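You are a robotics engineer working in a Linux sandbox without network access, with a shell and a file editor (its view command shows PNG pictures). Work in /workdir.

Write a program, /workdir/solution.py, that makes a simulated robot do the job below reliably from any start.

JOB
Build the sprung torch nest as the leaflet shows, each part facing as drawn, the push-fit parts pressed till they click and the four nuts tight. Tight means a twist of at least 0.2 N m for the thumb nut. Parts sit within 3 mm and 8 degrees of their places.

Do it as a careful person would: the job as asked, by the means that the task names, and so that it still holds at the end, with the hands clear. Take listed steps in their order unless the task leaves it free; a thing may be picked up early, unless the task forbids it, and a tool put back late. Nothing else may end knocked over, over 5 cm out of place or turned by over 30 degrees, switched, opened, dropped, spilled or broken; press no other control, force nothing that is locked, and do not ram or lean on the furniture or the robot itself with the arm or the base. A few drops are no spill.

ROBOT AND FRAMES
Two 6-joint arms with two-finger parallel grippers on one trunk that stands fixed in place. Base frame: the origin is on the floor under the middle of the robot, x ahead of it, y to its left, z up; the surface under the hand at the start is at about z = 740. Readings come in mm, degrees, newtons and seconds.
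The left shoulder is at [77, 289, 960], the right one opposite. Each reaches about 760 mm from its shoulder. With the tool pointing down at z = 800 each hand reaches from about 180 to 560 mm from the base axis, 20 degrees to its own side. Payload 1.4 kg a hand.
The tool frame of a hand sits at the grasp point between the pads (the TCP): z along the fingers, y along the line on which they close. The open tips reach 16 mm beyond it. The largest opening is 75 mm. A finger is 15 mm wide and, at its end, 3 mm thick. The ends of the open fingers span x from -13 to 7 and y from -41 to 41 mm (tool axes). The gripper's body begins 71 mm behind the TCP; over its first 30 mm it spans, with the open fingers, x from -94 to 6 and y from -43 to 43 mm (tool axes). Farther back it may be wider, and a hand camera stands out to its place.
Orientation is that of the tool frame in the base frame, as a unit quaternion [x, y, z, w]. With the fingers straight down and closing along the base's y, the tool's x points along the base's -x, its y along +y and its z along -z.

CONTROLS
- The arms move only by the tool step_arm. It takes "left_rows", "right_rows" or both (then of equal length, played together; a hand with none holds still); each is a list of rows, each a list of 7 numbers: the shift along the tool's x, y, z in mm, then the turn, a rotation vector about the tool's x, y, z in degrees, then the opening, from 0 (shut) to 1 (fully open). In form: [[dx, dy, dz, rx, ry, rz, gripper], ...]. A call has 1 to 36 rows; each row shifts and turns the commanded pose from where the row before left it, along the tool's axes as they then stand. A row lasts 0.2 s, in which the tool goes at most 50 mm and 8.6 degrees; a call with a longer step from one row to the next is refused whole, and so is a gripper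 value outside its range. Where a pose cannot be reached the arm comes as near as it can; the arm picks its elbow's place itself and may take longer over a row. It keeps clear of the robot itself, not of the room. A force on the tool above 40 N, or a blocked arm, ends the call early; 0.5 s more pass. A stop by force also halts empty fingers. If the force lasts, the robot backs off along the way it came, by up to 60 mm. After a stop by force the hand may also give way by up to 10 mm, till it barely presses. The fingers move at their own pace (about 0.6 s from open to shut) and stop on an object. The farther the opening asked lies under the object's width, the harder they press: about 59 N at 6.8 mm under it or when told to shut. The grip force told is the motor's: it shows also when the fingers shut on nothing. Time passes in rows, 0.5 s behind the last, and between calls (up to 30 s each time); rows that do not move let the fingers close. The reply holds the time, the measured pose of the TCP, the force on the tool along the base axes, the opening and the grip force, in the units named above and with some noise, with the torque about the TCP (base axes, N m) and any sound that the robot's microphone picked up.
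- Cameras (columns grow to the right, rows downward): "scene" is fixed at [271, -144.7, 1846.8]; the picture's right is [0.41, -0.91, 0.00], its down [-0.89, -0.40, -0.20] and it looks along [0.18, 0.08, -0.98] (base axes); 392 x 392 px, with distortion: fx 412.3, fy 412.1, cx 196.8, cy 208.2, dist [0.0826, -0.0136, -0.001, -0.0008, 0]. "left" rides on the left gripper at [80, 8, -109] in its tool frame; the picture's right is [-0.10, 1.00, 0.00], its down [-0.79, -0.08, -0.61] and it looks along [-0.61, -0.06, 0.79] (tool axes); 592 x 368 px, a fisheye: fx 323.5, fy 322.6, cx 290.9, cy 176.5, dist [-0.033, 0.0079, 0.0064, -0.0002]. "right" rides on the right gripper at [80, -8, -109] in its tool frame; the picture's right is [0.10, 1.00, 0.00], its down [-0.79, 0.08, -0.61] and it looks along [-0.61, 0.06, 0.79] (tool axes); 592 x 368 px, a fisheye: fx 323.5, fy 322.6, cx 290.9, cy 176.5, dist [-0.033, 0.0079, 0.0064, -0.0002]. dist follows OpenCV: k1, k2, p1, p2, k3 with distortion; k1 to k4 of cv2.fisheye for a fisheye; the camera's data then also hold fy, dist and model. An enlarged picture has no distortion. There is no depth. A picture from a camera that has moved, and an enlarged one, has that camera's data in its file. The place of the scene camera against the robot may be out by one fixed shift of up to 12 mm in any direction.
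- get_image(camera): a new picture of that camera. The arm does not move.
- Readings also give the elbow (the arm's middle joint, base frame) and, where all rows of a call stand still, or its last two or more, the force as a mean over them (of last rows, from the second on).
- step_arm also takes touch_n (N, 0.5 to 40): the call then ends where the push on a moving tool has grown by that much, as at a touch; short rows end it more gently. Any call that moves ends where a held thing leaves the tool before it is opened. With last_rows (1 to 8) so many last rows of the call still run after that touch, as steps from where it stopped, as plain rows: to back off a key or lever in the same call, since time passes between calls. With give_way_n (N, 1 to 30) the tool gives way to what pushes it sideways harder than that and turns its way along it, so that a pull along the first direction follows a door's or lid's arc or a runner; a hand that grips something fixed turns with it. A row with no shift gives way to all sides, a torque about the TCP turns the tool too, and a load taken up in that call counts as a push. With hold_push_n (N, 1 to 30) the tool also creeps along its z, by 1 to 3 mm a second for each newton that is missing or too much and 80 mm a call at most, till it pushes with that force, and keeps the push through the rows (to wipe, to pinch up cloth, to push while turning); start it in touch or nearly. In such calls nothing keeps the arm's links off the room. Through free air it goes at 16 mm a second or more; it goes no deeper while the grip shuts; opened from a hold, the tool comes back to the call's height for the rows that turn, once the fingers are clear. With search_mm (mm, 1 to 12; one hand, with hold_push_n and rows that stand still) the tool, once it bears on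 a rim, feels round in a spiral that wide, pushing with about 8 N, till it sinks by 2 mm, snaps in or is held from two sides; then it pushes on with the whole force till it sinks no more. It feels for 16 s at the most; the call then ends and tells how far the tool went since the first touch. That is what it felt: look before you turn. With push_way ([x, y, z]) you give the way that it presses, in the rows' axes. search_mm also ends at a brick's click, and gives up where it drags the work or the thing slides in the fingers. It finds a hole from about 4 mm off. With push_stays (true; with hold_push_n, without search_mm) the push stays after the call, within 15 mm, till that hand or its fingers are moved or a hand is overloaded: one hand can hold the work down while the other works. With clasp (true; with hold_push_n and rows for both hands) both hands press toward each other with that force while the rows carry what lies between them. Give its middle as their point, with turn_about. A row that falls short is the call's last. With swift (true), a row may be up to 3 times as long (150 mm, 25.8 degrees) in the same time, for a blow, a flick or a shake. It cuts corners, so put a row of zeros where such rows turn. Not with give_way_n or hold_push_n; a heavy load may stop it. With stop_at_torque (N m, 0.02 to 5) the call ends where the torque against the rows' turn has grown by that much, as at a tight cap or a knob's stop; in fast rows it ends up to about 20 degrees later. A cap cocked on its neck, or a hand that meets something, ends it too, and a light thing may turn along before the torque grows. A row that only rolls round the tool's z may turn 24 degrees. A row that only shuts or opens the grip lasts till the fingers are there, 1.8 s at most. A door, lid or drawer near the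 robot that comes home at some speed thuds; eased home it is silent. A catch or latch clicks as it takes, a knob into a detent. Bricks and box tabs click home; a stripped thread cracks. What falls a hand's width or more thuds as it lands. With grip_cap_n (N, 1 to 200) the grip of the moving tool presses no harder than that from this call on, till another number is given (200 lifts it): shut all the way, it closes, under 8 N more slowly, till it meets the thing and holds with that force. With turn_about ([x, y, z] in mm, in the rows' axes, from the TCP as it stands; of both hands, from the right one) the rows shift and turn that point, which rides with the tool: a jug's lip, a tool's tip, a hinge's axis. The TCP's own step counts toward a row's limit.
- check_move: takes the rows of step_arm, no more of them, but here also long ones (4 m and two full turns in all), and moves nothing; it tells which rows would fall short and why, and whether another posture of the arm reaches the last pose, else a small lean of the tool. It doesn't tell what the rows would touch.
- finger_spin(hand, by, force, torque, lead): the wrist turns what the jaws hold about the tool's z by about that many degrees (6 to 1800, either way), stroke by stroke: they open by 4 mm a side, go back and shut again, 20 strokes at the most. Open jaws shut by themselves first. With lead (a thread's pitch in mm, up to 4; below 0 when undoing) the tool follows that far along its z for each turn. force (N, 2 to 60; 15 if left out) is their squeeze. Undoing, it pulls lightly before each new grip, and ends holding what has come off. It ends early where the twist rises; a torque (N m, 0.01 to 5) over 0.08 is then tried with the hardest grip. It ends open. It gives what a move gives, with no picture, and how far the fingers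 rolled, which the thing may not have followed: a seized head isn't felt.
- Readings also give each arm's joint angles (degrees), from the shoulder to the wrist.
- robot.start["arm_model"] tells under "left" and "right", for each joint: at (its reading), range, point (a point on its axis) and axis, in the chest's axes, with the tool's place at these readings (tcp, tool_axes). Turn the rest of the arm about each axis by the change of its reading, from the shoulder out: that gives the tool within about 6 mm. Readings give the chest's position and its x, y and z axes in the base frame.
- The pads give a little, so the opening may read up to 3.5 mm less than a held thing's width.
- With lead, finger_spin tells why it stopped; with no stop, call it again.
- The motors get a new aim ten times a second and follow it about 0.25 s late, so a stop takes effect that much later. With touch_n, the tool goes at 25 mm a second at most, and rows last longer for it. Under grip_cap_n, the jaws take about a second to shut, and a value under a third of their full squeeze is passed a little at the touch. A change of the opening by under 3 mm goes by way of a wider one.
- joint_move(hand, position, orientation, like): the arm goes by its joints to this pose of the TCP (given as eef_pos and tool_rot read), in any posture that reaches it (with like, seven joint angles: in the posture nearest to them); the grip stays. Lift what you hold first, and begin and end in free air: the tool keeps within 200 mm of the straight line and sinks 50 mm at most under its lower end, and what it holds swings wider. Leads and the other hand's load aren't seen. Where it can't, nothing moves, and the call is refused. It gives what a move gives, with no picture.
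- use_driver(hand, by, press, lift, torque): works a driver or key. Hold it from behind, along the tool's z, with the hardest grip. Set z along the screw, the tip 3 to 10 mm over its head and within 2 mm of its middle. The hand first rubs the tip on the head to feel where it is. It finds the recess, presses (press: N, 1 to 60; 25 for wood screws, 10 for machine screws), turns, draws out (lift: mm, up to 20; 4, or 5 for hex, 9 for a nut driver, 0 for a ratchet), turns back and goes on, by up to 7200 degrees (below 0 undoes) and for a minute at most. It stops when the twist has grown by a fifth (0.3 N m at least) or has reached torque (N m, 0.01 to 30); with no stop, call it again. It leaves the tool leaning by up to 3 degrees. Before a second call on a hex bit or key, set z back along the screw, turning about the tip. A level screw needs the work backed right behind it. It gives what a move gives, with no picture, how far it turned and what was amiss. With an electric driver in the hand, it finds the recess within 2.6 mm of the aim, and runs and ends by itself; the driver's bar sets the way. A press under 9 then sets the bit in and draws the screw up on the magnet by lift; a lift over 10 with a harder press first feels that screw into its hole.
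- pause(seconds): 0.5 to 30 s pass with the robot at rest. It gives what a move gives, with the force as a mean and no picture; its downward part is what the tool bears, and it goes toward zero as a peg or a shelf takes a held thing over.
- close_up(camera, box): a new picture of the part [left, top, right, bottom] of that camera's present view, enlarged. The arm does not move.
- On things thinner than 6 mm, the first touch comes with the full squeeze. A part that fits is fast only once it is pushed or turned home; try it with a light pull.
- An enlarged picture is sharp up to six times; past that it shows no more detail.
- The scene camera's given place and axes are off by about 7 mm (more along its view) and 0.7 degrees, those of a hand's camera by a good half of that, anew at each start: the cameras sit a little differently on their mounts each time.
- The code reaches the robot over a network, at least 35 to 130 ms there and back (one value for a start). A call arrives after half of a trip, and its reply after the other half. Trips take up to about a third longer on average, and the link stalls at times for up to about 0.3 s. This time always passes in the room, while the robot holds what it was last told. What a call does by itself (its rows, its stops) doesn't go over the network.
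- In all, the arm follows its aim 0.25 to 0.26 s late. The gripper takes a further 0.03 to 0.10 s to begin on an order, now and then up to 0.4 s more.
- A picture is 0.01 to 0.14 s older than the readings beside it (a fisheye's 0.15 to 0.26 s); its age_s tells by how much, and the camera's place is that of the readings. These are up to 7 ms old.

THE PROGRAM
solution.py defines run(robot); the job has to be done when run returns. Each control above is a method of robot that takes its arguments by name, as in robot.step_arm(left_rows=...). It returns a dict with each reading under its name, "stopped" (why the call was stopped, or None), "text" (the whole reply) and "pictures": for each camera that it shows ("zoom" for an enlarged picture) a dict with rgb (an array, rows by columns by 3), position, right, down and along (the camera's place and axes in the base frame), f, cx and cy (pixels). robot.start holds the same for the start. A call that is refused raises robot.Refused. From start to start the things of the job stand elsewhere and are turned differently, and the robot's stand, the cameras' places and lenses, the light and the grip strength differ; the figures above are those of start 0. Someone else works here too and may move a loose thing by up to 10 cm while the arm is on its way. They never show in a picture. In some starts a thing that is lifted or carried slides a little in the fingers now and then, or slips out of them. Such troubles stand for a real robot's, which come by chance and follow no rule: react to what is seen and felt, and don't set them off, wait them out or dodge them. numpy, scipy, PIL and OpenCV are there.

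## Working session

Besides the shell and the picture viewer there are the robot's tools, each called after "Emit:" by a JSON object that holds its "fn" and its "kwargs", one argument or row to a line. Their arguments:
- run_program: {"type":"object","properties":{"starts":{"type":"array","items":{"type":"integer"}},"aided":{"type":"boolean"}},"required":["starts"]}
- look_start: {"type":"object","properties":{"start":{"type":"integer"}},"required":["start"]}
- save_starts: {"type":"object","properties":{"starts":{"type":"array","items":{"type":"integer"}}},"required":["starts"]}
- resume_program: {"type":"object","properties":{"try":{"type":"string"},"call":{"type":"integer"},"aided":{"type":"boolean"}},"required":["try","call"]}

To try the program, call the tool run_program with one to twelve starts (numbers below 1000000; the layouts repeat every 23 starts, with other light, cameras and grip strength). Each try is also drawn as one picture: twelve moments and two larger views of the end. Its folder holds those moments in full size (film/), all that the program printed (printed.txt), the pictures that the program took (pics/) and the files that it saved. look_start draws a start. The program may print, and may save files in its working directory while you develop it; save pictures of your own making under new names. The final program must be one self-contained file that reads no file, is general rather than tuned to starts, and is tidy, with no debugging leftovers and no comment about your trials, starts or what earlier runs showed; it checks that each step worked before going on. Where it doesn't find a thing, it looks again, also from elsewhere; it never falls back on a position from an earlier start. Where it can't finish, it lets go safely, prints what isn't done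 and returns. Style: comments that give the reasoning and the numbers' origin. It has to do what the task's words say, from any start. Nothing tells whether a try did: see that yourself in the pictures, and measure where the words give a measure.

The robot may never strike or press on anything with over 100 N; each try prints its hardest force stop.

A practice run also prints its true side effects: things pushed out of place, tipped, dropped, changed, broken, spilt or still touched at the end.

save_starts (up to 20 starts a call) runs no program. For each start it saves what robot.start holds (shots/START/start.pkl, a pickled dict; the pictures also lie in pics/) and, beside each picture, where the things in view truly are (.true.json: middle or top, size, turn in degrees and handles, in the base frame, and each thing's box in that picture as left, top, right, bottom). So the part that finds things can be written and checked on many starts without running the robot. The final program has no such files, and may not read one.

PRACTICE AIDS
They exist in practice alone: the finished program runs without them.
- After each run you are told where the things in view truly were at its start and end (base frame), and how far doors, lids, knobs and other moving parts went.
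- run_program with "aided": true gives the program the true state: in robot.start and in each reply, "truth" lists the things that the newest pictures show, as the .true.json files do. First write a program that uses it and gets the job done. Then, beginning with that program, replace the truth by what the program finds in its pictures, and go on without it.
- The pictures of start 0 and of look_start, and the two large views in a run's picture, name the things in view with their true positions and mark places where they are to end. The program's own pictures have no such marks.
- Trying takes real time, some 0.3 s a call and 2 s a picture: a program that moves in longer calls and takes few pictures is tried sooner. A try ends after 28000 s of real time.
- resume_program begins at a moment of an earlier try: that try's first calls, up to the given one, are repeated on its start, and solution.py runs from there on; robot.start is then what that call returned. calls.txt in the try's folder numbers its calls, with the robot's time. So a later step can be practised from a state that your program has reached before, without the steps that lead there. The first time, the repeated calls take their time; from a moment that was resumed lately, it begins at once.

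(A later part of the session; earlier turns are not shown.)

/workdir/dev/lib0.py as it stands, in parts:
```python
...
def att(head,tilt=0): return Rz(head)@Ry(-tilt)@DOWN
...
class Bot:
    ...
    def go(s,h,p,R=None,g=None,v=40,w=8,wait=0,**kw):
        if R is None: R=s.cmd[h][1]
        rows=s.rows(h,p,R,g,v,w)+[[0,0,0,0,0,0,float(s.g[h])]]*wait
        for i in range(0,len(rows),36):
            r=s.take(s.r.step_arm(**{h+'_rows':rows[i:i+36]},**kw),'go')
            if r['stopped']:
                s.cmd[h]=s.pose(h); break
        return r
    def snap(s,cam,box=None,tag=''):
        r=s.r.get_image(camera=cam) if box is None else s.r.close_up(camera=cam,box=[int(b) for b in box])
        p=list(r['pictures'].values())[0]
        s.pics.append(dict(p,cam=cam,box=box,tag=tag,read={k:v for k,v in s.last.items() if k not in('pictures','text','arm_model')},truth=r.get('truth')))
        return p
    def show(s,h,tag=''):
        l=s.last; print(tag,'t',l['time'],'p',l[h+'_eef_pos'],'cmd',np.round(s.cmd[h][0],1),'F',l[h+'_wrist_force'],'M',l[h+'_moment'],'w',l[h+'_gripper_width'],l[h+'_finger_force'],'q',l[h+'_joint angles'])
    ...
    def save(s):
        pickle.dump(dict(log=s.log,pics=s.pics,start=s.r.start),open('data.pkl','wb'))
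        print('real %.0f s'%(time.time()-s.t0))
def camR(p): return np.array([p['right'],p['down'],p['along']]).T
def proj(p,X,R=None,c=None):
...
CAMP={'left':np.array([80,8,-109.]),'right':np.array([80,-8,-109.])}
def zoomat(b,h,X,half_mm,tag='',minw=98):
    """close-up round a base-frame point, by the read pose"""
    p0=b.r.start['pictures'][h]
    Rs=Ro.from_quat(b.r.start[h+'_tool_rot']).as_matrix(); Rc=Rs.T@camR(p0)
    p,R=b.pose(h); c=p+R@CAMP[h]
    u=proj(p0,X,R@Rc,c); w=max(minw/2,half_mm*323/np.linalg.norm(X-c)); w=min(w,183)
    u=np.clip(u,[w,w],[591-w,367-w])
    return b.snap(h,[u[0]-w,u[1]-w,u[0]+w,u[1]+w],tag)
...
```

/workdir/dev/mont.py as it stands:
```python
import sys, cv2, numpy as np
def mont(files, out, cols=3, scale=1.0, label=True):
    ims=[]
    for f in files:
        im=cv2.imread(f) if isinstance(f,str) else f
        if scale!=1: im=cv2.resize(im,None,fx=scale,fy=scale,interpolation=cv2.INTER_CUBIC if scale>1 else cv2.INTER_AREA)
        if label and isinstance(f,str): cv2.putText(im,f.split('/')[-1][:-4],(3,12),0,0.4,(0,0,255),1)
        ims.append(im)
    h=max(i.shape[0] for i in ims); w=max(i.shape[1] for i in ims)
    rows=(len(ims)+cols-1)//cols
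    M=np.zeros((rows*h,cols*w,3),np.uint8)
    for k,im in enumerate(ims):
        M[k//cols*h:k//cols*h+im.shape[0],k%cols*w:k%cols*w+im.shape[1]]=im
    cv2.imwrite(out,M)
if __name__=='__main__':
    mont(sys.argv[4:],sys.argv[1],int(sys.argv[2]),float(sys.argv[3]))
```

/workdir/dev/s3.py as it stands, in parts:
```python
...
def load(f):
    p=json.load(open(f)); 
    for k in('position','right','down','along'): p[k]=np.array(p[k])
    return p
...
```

View /workdir/v/a.png

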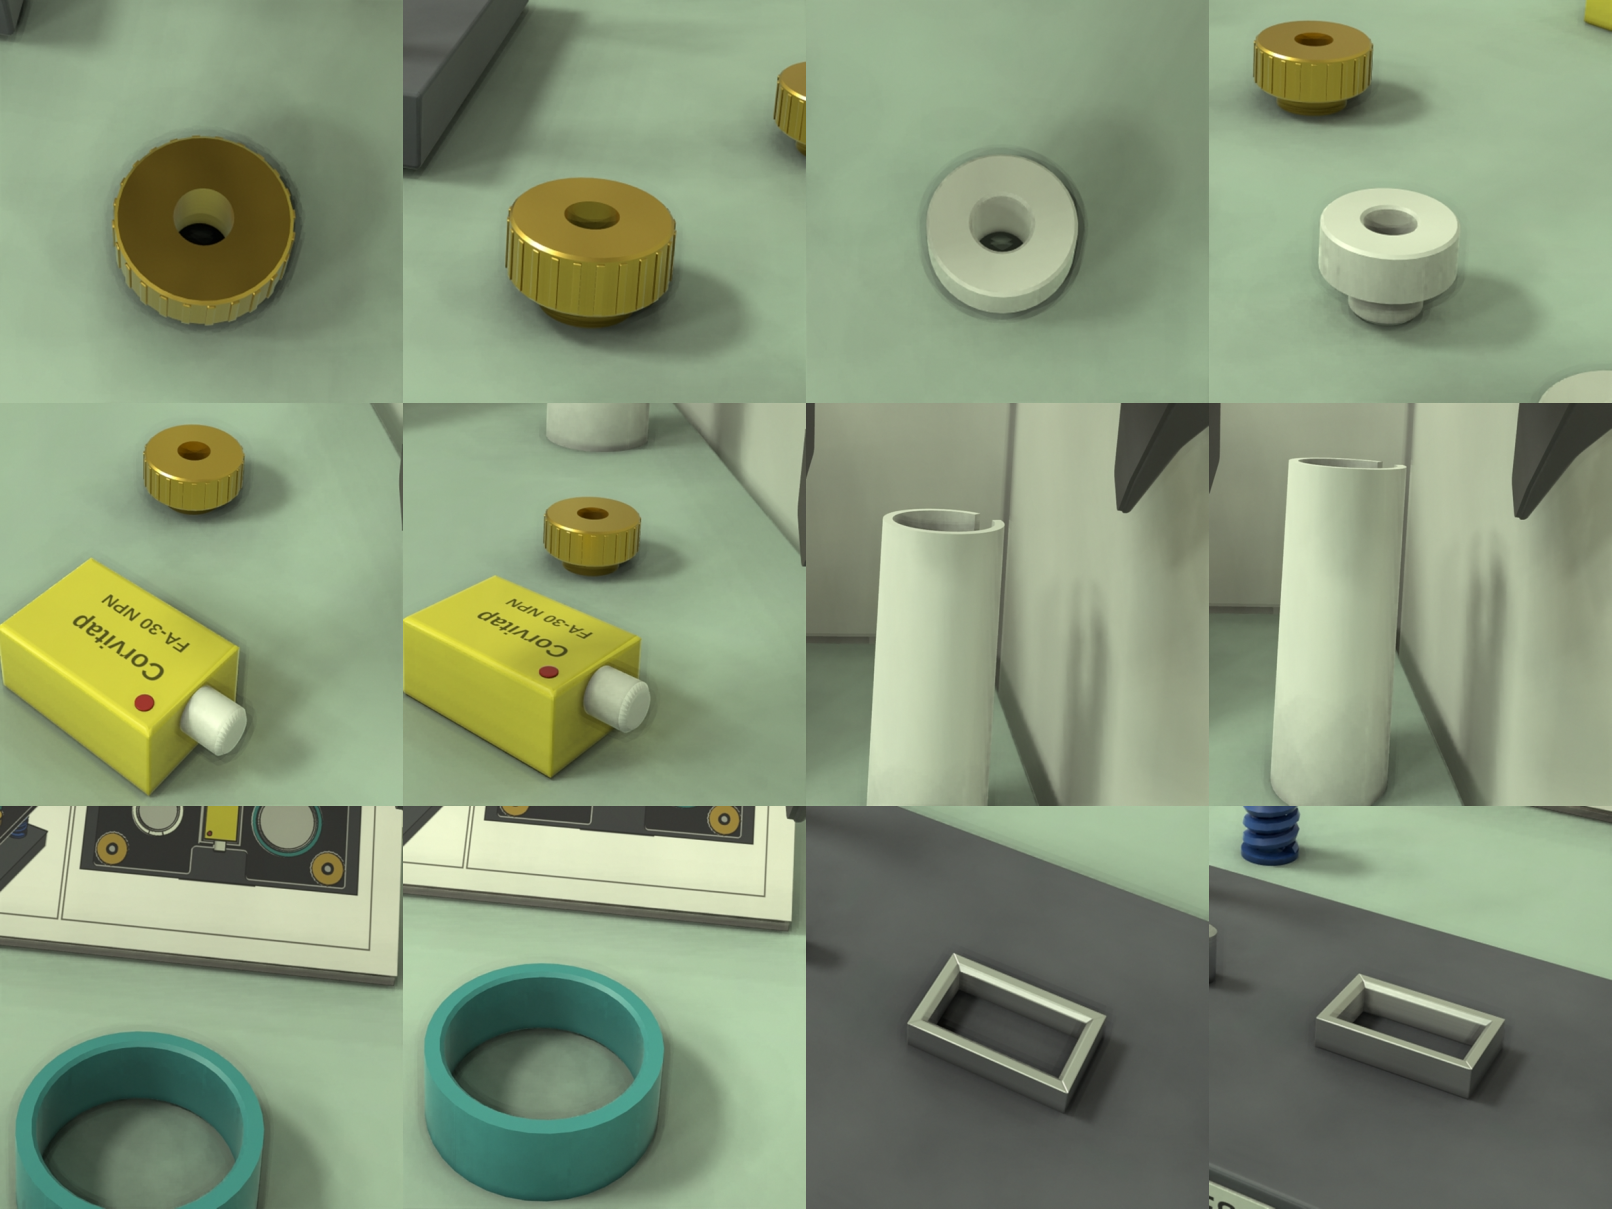

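View /workdir/v/b.png

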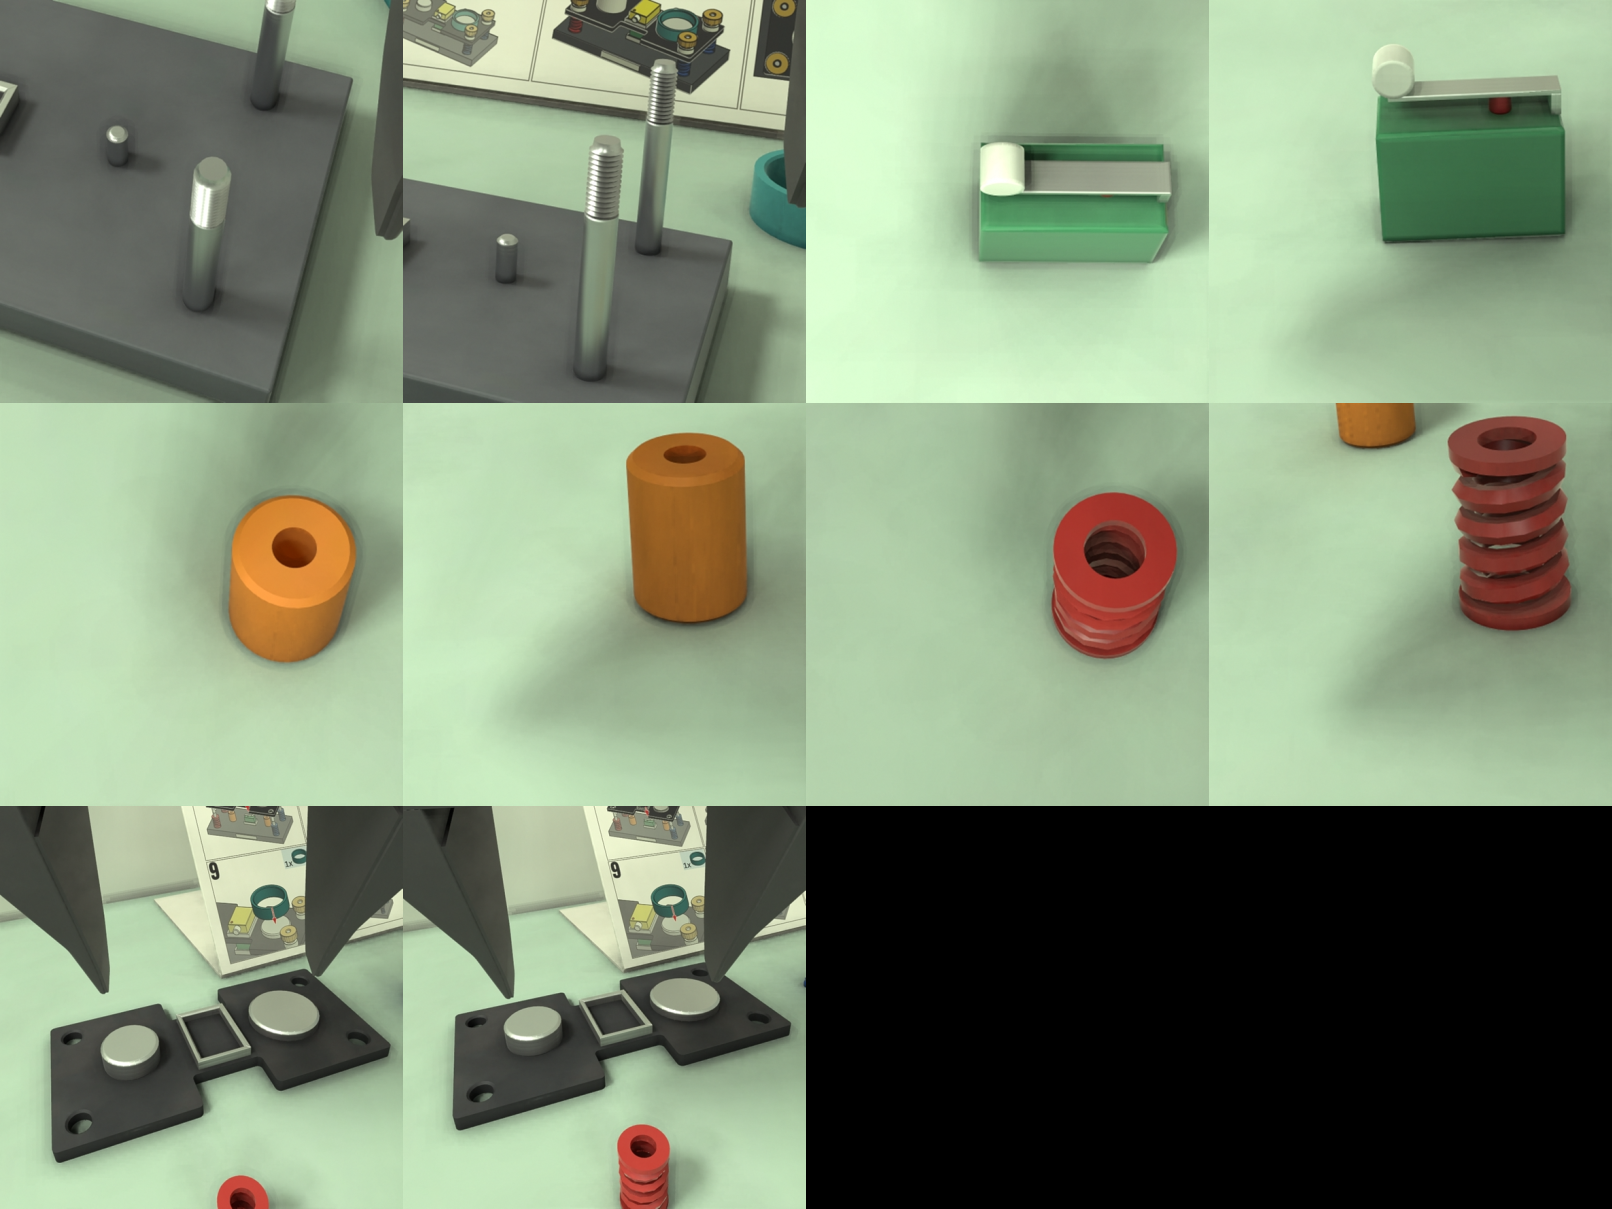

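```bash
cd /workdir; python3 - <<'E'
import sys,glob,cv2,numpy as np; sys.path.insert(0,'dev')
from mont import mont
ims=[]
for f in ('005_right','009_right'):
    im=cv2.imread(f'runs/004_start1/pics/{f}.png'); im=(255*(im/255.)**0.6).astype(np.uint8)
    im=cv2.resize(im[110:368,70:510],None,fx=3,fy=3,interpolation=cv2.INTER_CUBIC)
    for u in range(80,510,20):
        cv2.line(im,(int((u-70+.5)*3),0),(int((u-70+.5)*3),8),(0,0,255),1); cv2.putText(im,str(u),(int((u-70)*3)-10,20),0,0.35,(0,0,255),1)
        for v in range(120,368,20): cv2.circle(im,(int((u-70+.5)*3),int((v-110+.5)*3)),1,(0,0,255),-1)
    for v in range(120,368,20): cv2.putText(im,str(v),(0,int((v-110)*3)+5),0,0.35,(0,0,255),1)
    ims.append(im)
mont(ims,'v/a.png',1,1)
E
```

```text
(no output)
```

View /workdir/v/a.png

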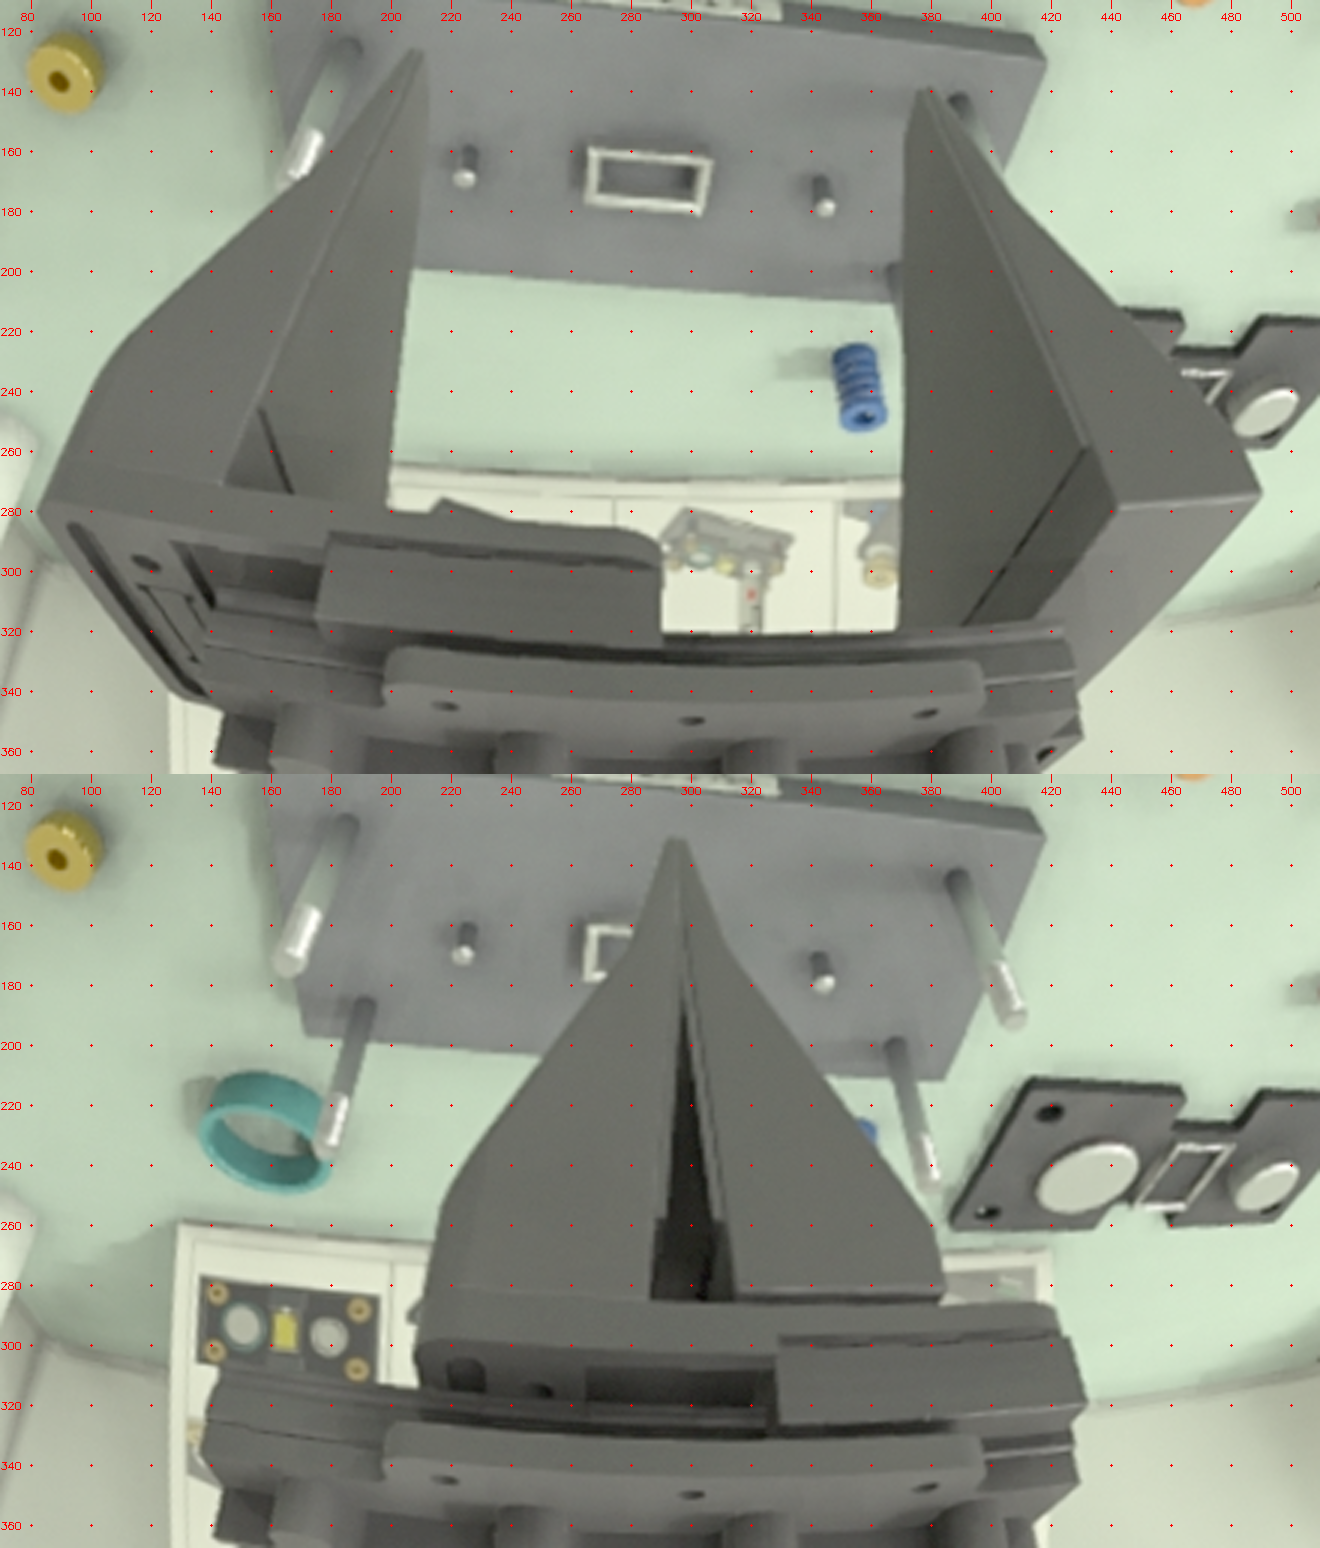

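```bash
cd /workdir; cat > solution.py <<'E'
import sys; sys.path.insert(0,'/workdir/dev')
from lib0 import *
def run(robot):
    b=Bot(robot)
    b.go('right',[380,-110,850],att(0,0),g=0.5,wait=2); b.show('right')
    b.go('left',[360,10,900],att(-90,52),g=1,wait=3); b.show('left')
    b.snap('left'); zoomat(b,'left',np.array([380,-110,890]),100)
    b.go('left',[320,30,950],att(-90,52),g=1,wait=3); b.show('left')
    b.snap('left')
    b.go('left',[380,60,900],att(-90,52),g=1,wait=1)
    b.go('right',[380,-110,850],att(-80,0),g=0.4,wait=3); b.show('right')
    b.snap('left'); zoomat(b,'left',np.array([380,-110,890]),100)
    b.save()
E
```

```text
(no output)
```

Emit:
{"fn": "run_program", "kwargs": {
  "starts": [1]
}}

```text
start 1: the program ran to its end; ended at 12 s after 10 calls; force stops 0; side effects: none; picture: runs/009_start1/film.png
truly, at the start (base frame, mm): nest base middle [544.0, -113.0, 779.0], turned -91.0 degrees; die spring middle [379.0, 61.0, 755.0], turned -97.0 degrees; die spring middle [646.0, -22.0, 755.0], turned -93.0 degrees; die spring middle [551.0, 169.0, 755.0], turned -172.0 degrees; die spring middle [402.0, -20.0, 755.0], turned 103.0 degrees; nest plate middle [659.0, 138.0, 751.0], turned -91.0 degrees; guide bush middle [391.0, -169.0, 748.0], turned 155.0 degrees; guide bush middle [447.0, -108.0, 748.0], turned -63.0 degrees; guide bush middle [401.0, -347.0, 748.0], turned 88.0 degrees; guide bush middle [447.0, -319.0, 748.0], turned -106.0 degrees; limit switch middle [457.0, 220.0, 755.0], turned 74.0 degrees; stop buffer middle [448.0, 123.0, 753.0], turned 162.0 degrees; stop buffer middle [455.0, 31.0, 753.0], turned 102.0 degrees; thumb nut middle [652.0, -421.0, 747.0], turned 158.0 degrees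; thumb nut middle [291.0, -274.0, 747.0], turned -134.0 degrees; thumb nut middle [459.0, -259.0, 747.0], turned 179.0 degrees
truly, at the end (base frame, mm): nest base middle [544.0, -113.0, 779.0], turned -91.0 degrees; die spring middle [379.0, 61.0, 755.0], turned -97.0 degrees; die spring middle [646.0, -22.0, 755.0], turned -93.0 degrees; die spring middle [551.0, 169.0, 755.0], turned -172.0 degrees; die spring middle [402.0, -20.0, 755.0], turned 103.0 degrees; nest plate middle [659.0, 138.0, 751.0], turned -91.0 degrees; guide bush middle [391.0, -169.0, 748.0], turned 155.0 degrees; guide bush middle [447.0, -108.0, 748.0], turned -63.0 degrees; guide bush middle [401.0, -347.0, 748.0], turned 88.0 degrees; guide bush middle [447.0, -319.0, 748.0], turned -106.0 degrees; limit switch middle [457.0, 220.0, 755.0], turned 74.0 degrees; stop buffer middle [448.0, 123.0, 753.0], turned 162.0 degrees; stop buffer middle [455.0, 31.0, 753.0], turned 102.0 degrees; thumb nut middle [652.0, -421.0, 747.0], turned 158.0 degrees; thumb nut middle [291.0, -274.0, 747.0], turned -134.0 degrees; thumb nut middle [459.0, -259.0, 747.0], turned 179.0 degrees
 t 2.1 p [376.0, -112.6, 852.4] cmd [ 380. -110.  850.] F [-3.6, -3.0, 0.6] M [0.01, 0.05, 0.05] w 38.0 0.1 q [27.4, 34.5, 0.0, 89.0, 56.8, 89.7, 27.4]
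 t 5.9 p [358.9, 14.4, 899.5] cmd [360.  10. 900.] F [-4.7, 2.6, 0.6] M [0.03, 0.03, 0.04] w 75.2 0.0 q [31.5, 14.2, 0.0, 117.3, 14.7, 48.3, -44.6]
 t 7.6 p [324.5, 30.0, 948.8] cmd [320.  30. 950.] F [3.8, -0.4, 0.2] M [0.02, -0.08, 0.0] w 75.2 0.0 q [32.2, 1.9, 0.0, 119.7, 23.6, 48.4, -44.4]
 t 12.3 p [379.2, -110.6, 847.0] cmd [ 380. -110.  850.] F [1.9, 1.7, -0.5] M [-0.01, 0.01, 0.04] w 29.9 0.0 q [24.1, 25.6, 0.0, 104.2, 50.8, 90.0, 103.8]
real 18 s
```

```bash
cd /workdir; python3 - <<'E'
import sys,glob,cv2; sys.path.insert(0,'dev')
from lib0 import *
from mont import mont
d=pickle.load(open('runs/009_start1/data.pkl','rb'))
ims=[]
for p in d['pics'][1:]:
    if p is d['pics'][3]: continue
    im=(255*(p['rgb'][:,:,::-1]/255.)**0.6).astype(np.uint8).copy()
    R=Ro.from_quat(p['read']['right_tool_rot']).as_matrix(); t=np.array(p['read']['right_eef_pos'])
    side=p is not d['pics'][4]
    for a in range(-100,101,20):
        for z in range(-160,21,20):
            u=proj(p,t+R@([a,0,z] if side else [0,a,z])); cv2.circle(im,(int(u[0]),int(u[1])),3 if a==0 and z==0 else 1,(0,0,255),-1)
    ims.append(im[::-1,::-1].copy())
mont(ims,'v/a.png',3,0.9)
d=pickle.load(open('runs/004_start1/data.pkl','rb')); p=d['pics'][2]
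R=Ro.from_quat(p['read']['right_tool_rot']).as_matrix(); Rc=R.T@camR(p)
from scipy.optimize import least_squares
for n,o,c,s in (('tip',(379,139),(297,131),1),('knee',(405,175),(312,170),1),('otop',(490,274),(385,282),1),('itop',(442,279),(315,283),1),('tip',(208,126),(293,131),-1),('knee',(175,168),(281,167),-1),('o',(105,228),(217,252),-1),('otop',(83,279),(209,300),-1)):
    r=least_squares(lambda X: np.r_[proj(p,X+[0,s*37.4,0],Rc,CAMP['right'])-o,proj(p,X,Rc,CAMP['right'])-c],[0,0,0]); print(n,np.round(r.x,1),np.round(r.fun,1))
E
```

```text
tip [11.1  1.3 13.6] [-0.   0.1  0.  -0.1]
knee [ 10.1   6.7 -12.3] [-0.1  1.4  0.1 -1.3]
otop [ 10.6  24.3 -61.8] [ 0.1  1.3 -0.  -1.1]
itop [ 10.9   4.9 -62.6] [ 0.1  1.4  0.  -1.2]
tip [10.8 -0.4 13.3] [ 0.  -0.5 -0.   0.5]
knee [ 13.7  -5.1 -20.2] [ 0.3 -4.5 -0.3  4.4]
o [  7.4 -22.2 -50.7] [-0.8  4.8  0.4 -4.4]
otop [  7.9 -21.7 -68.9] [ 0.2 -0.7 -0.1  0.7]
```

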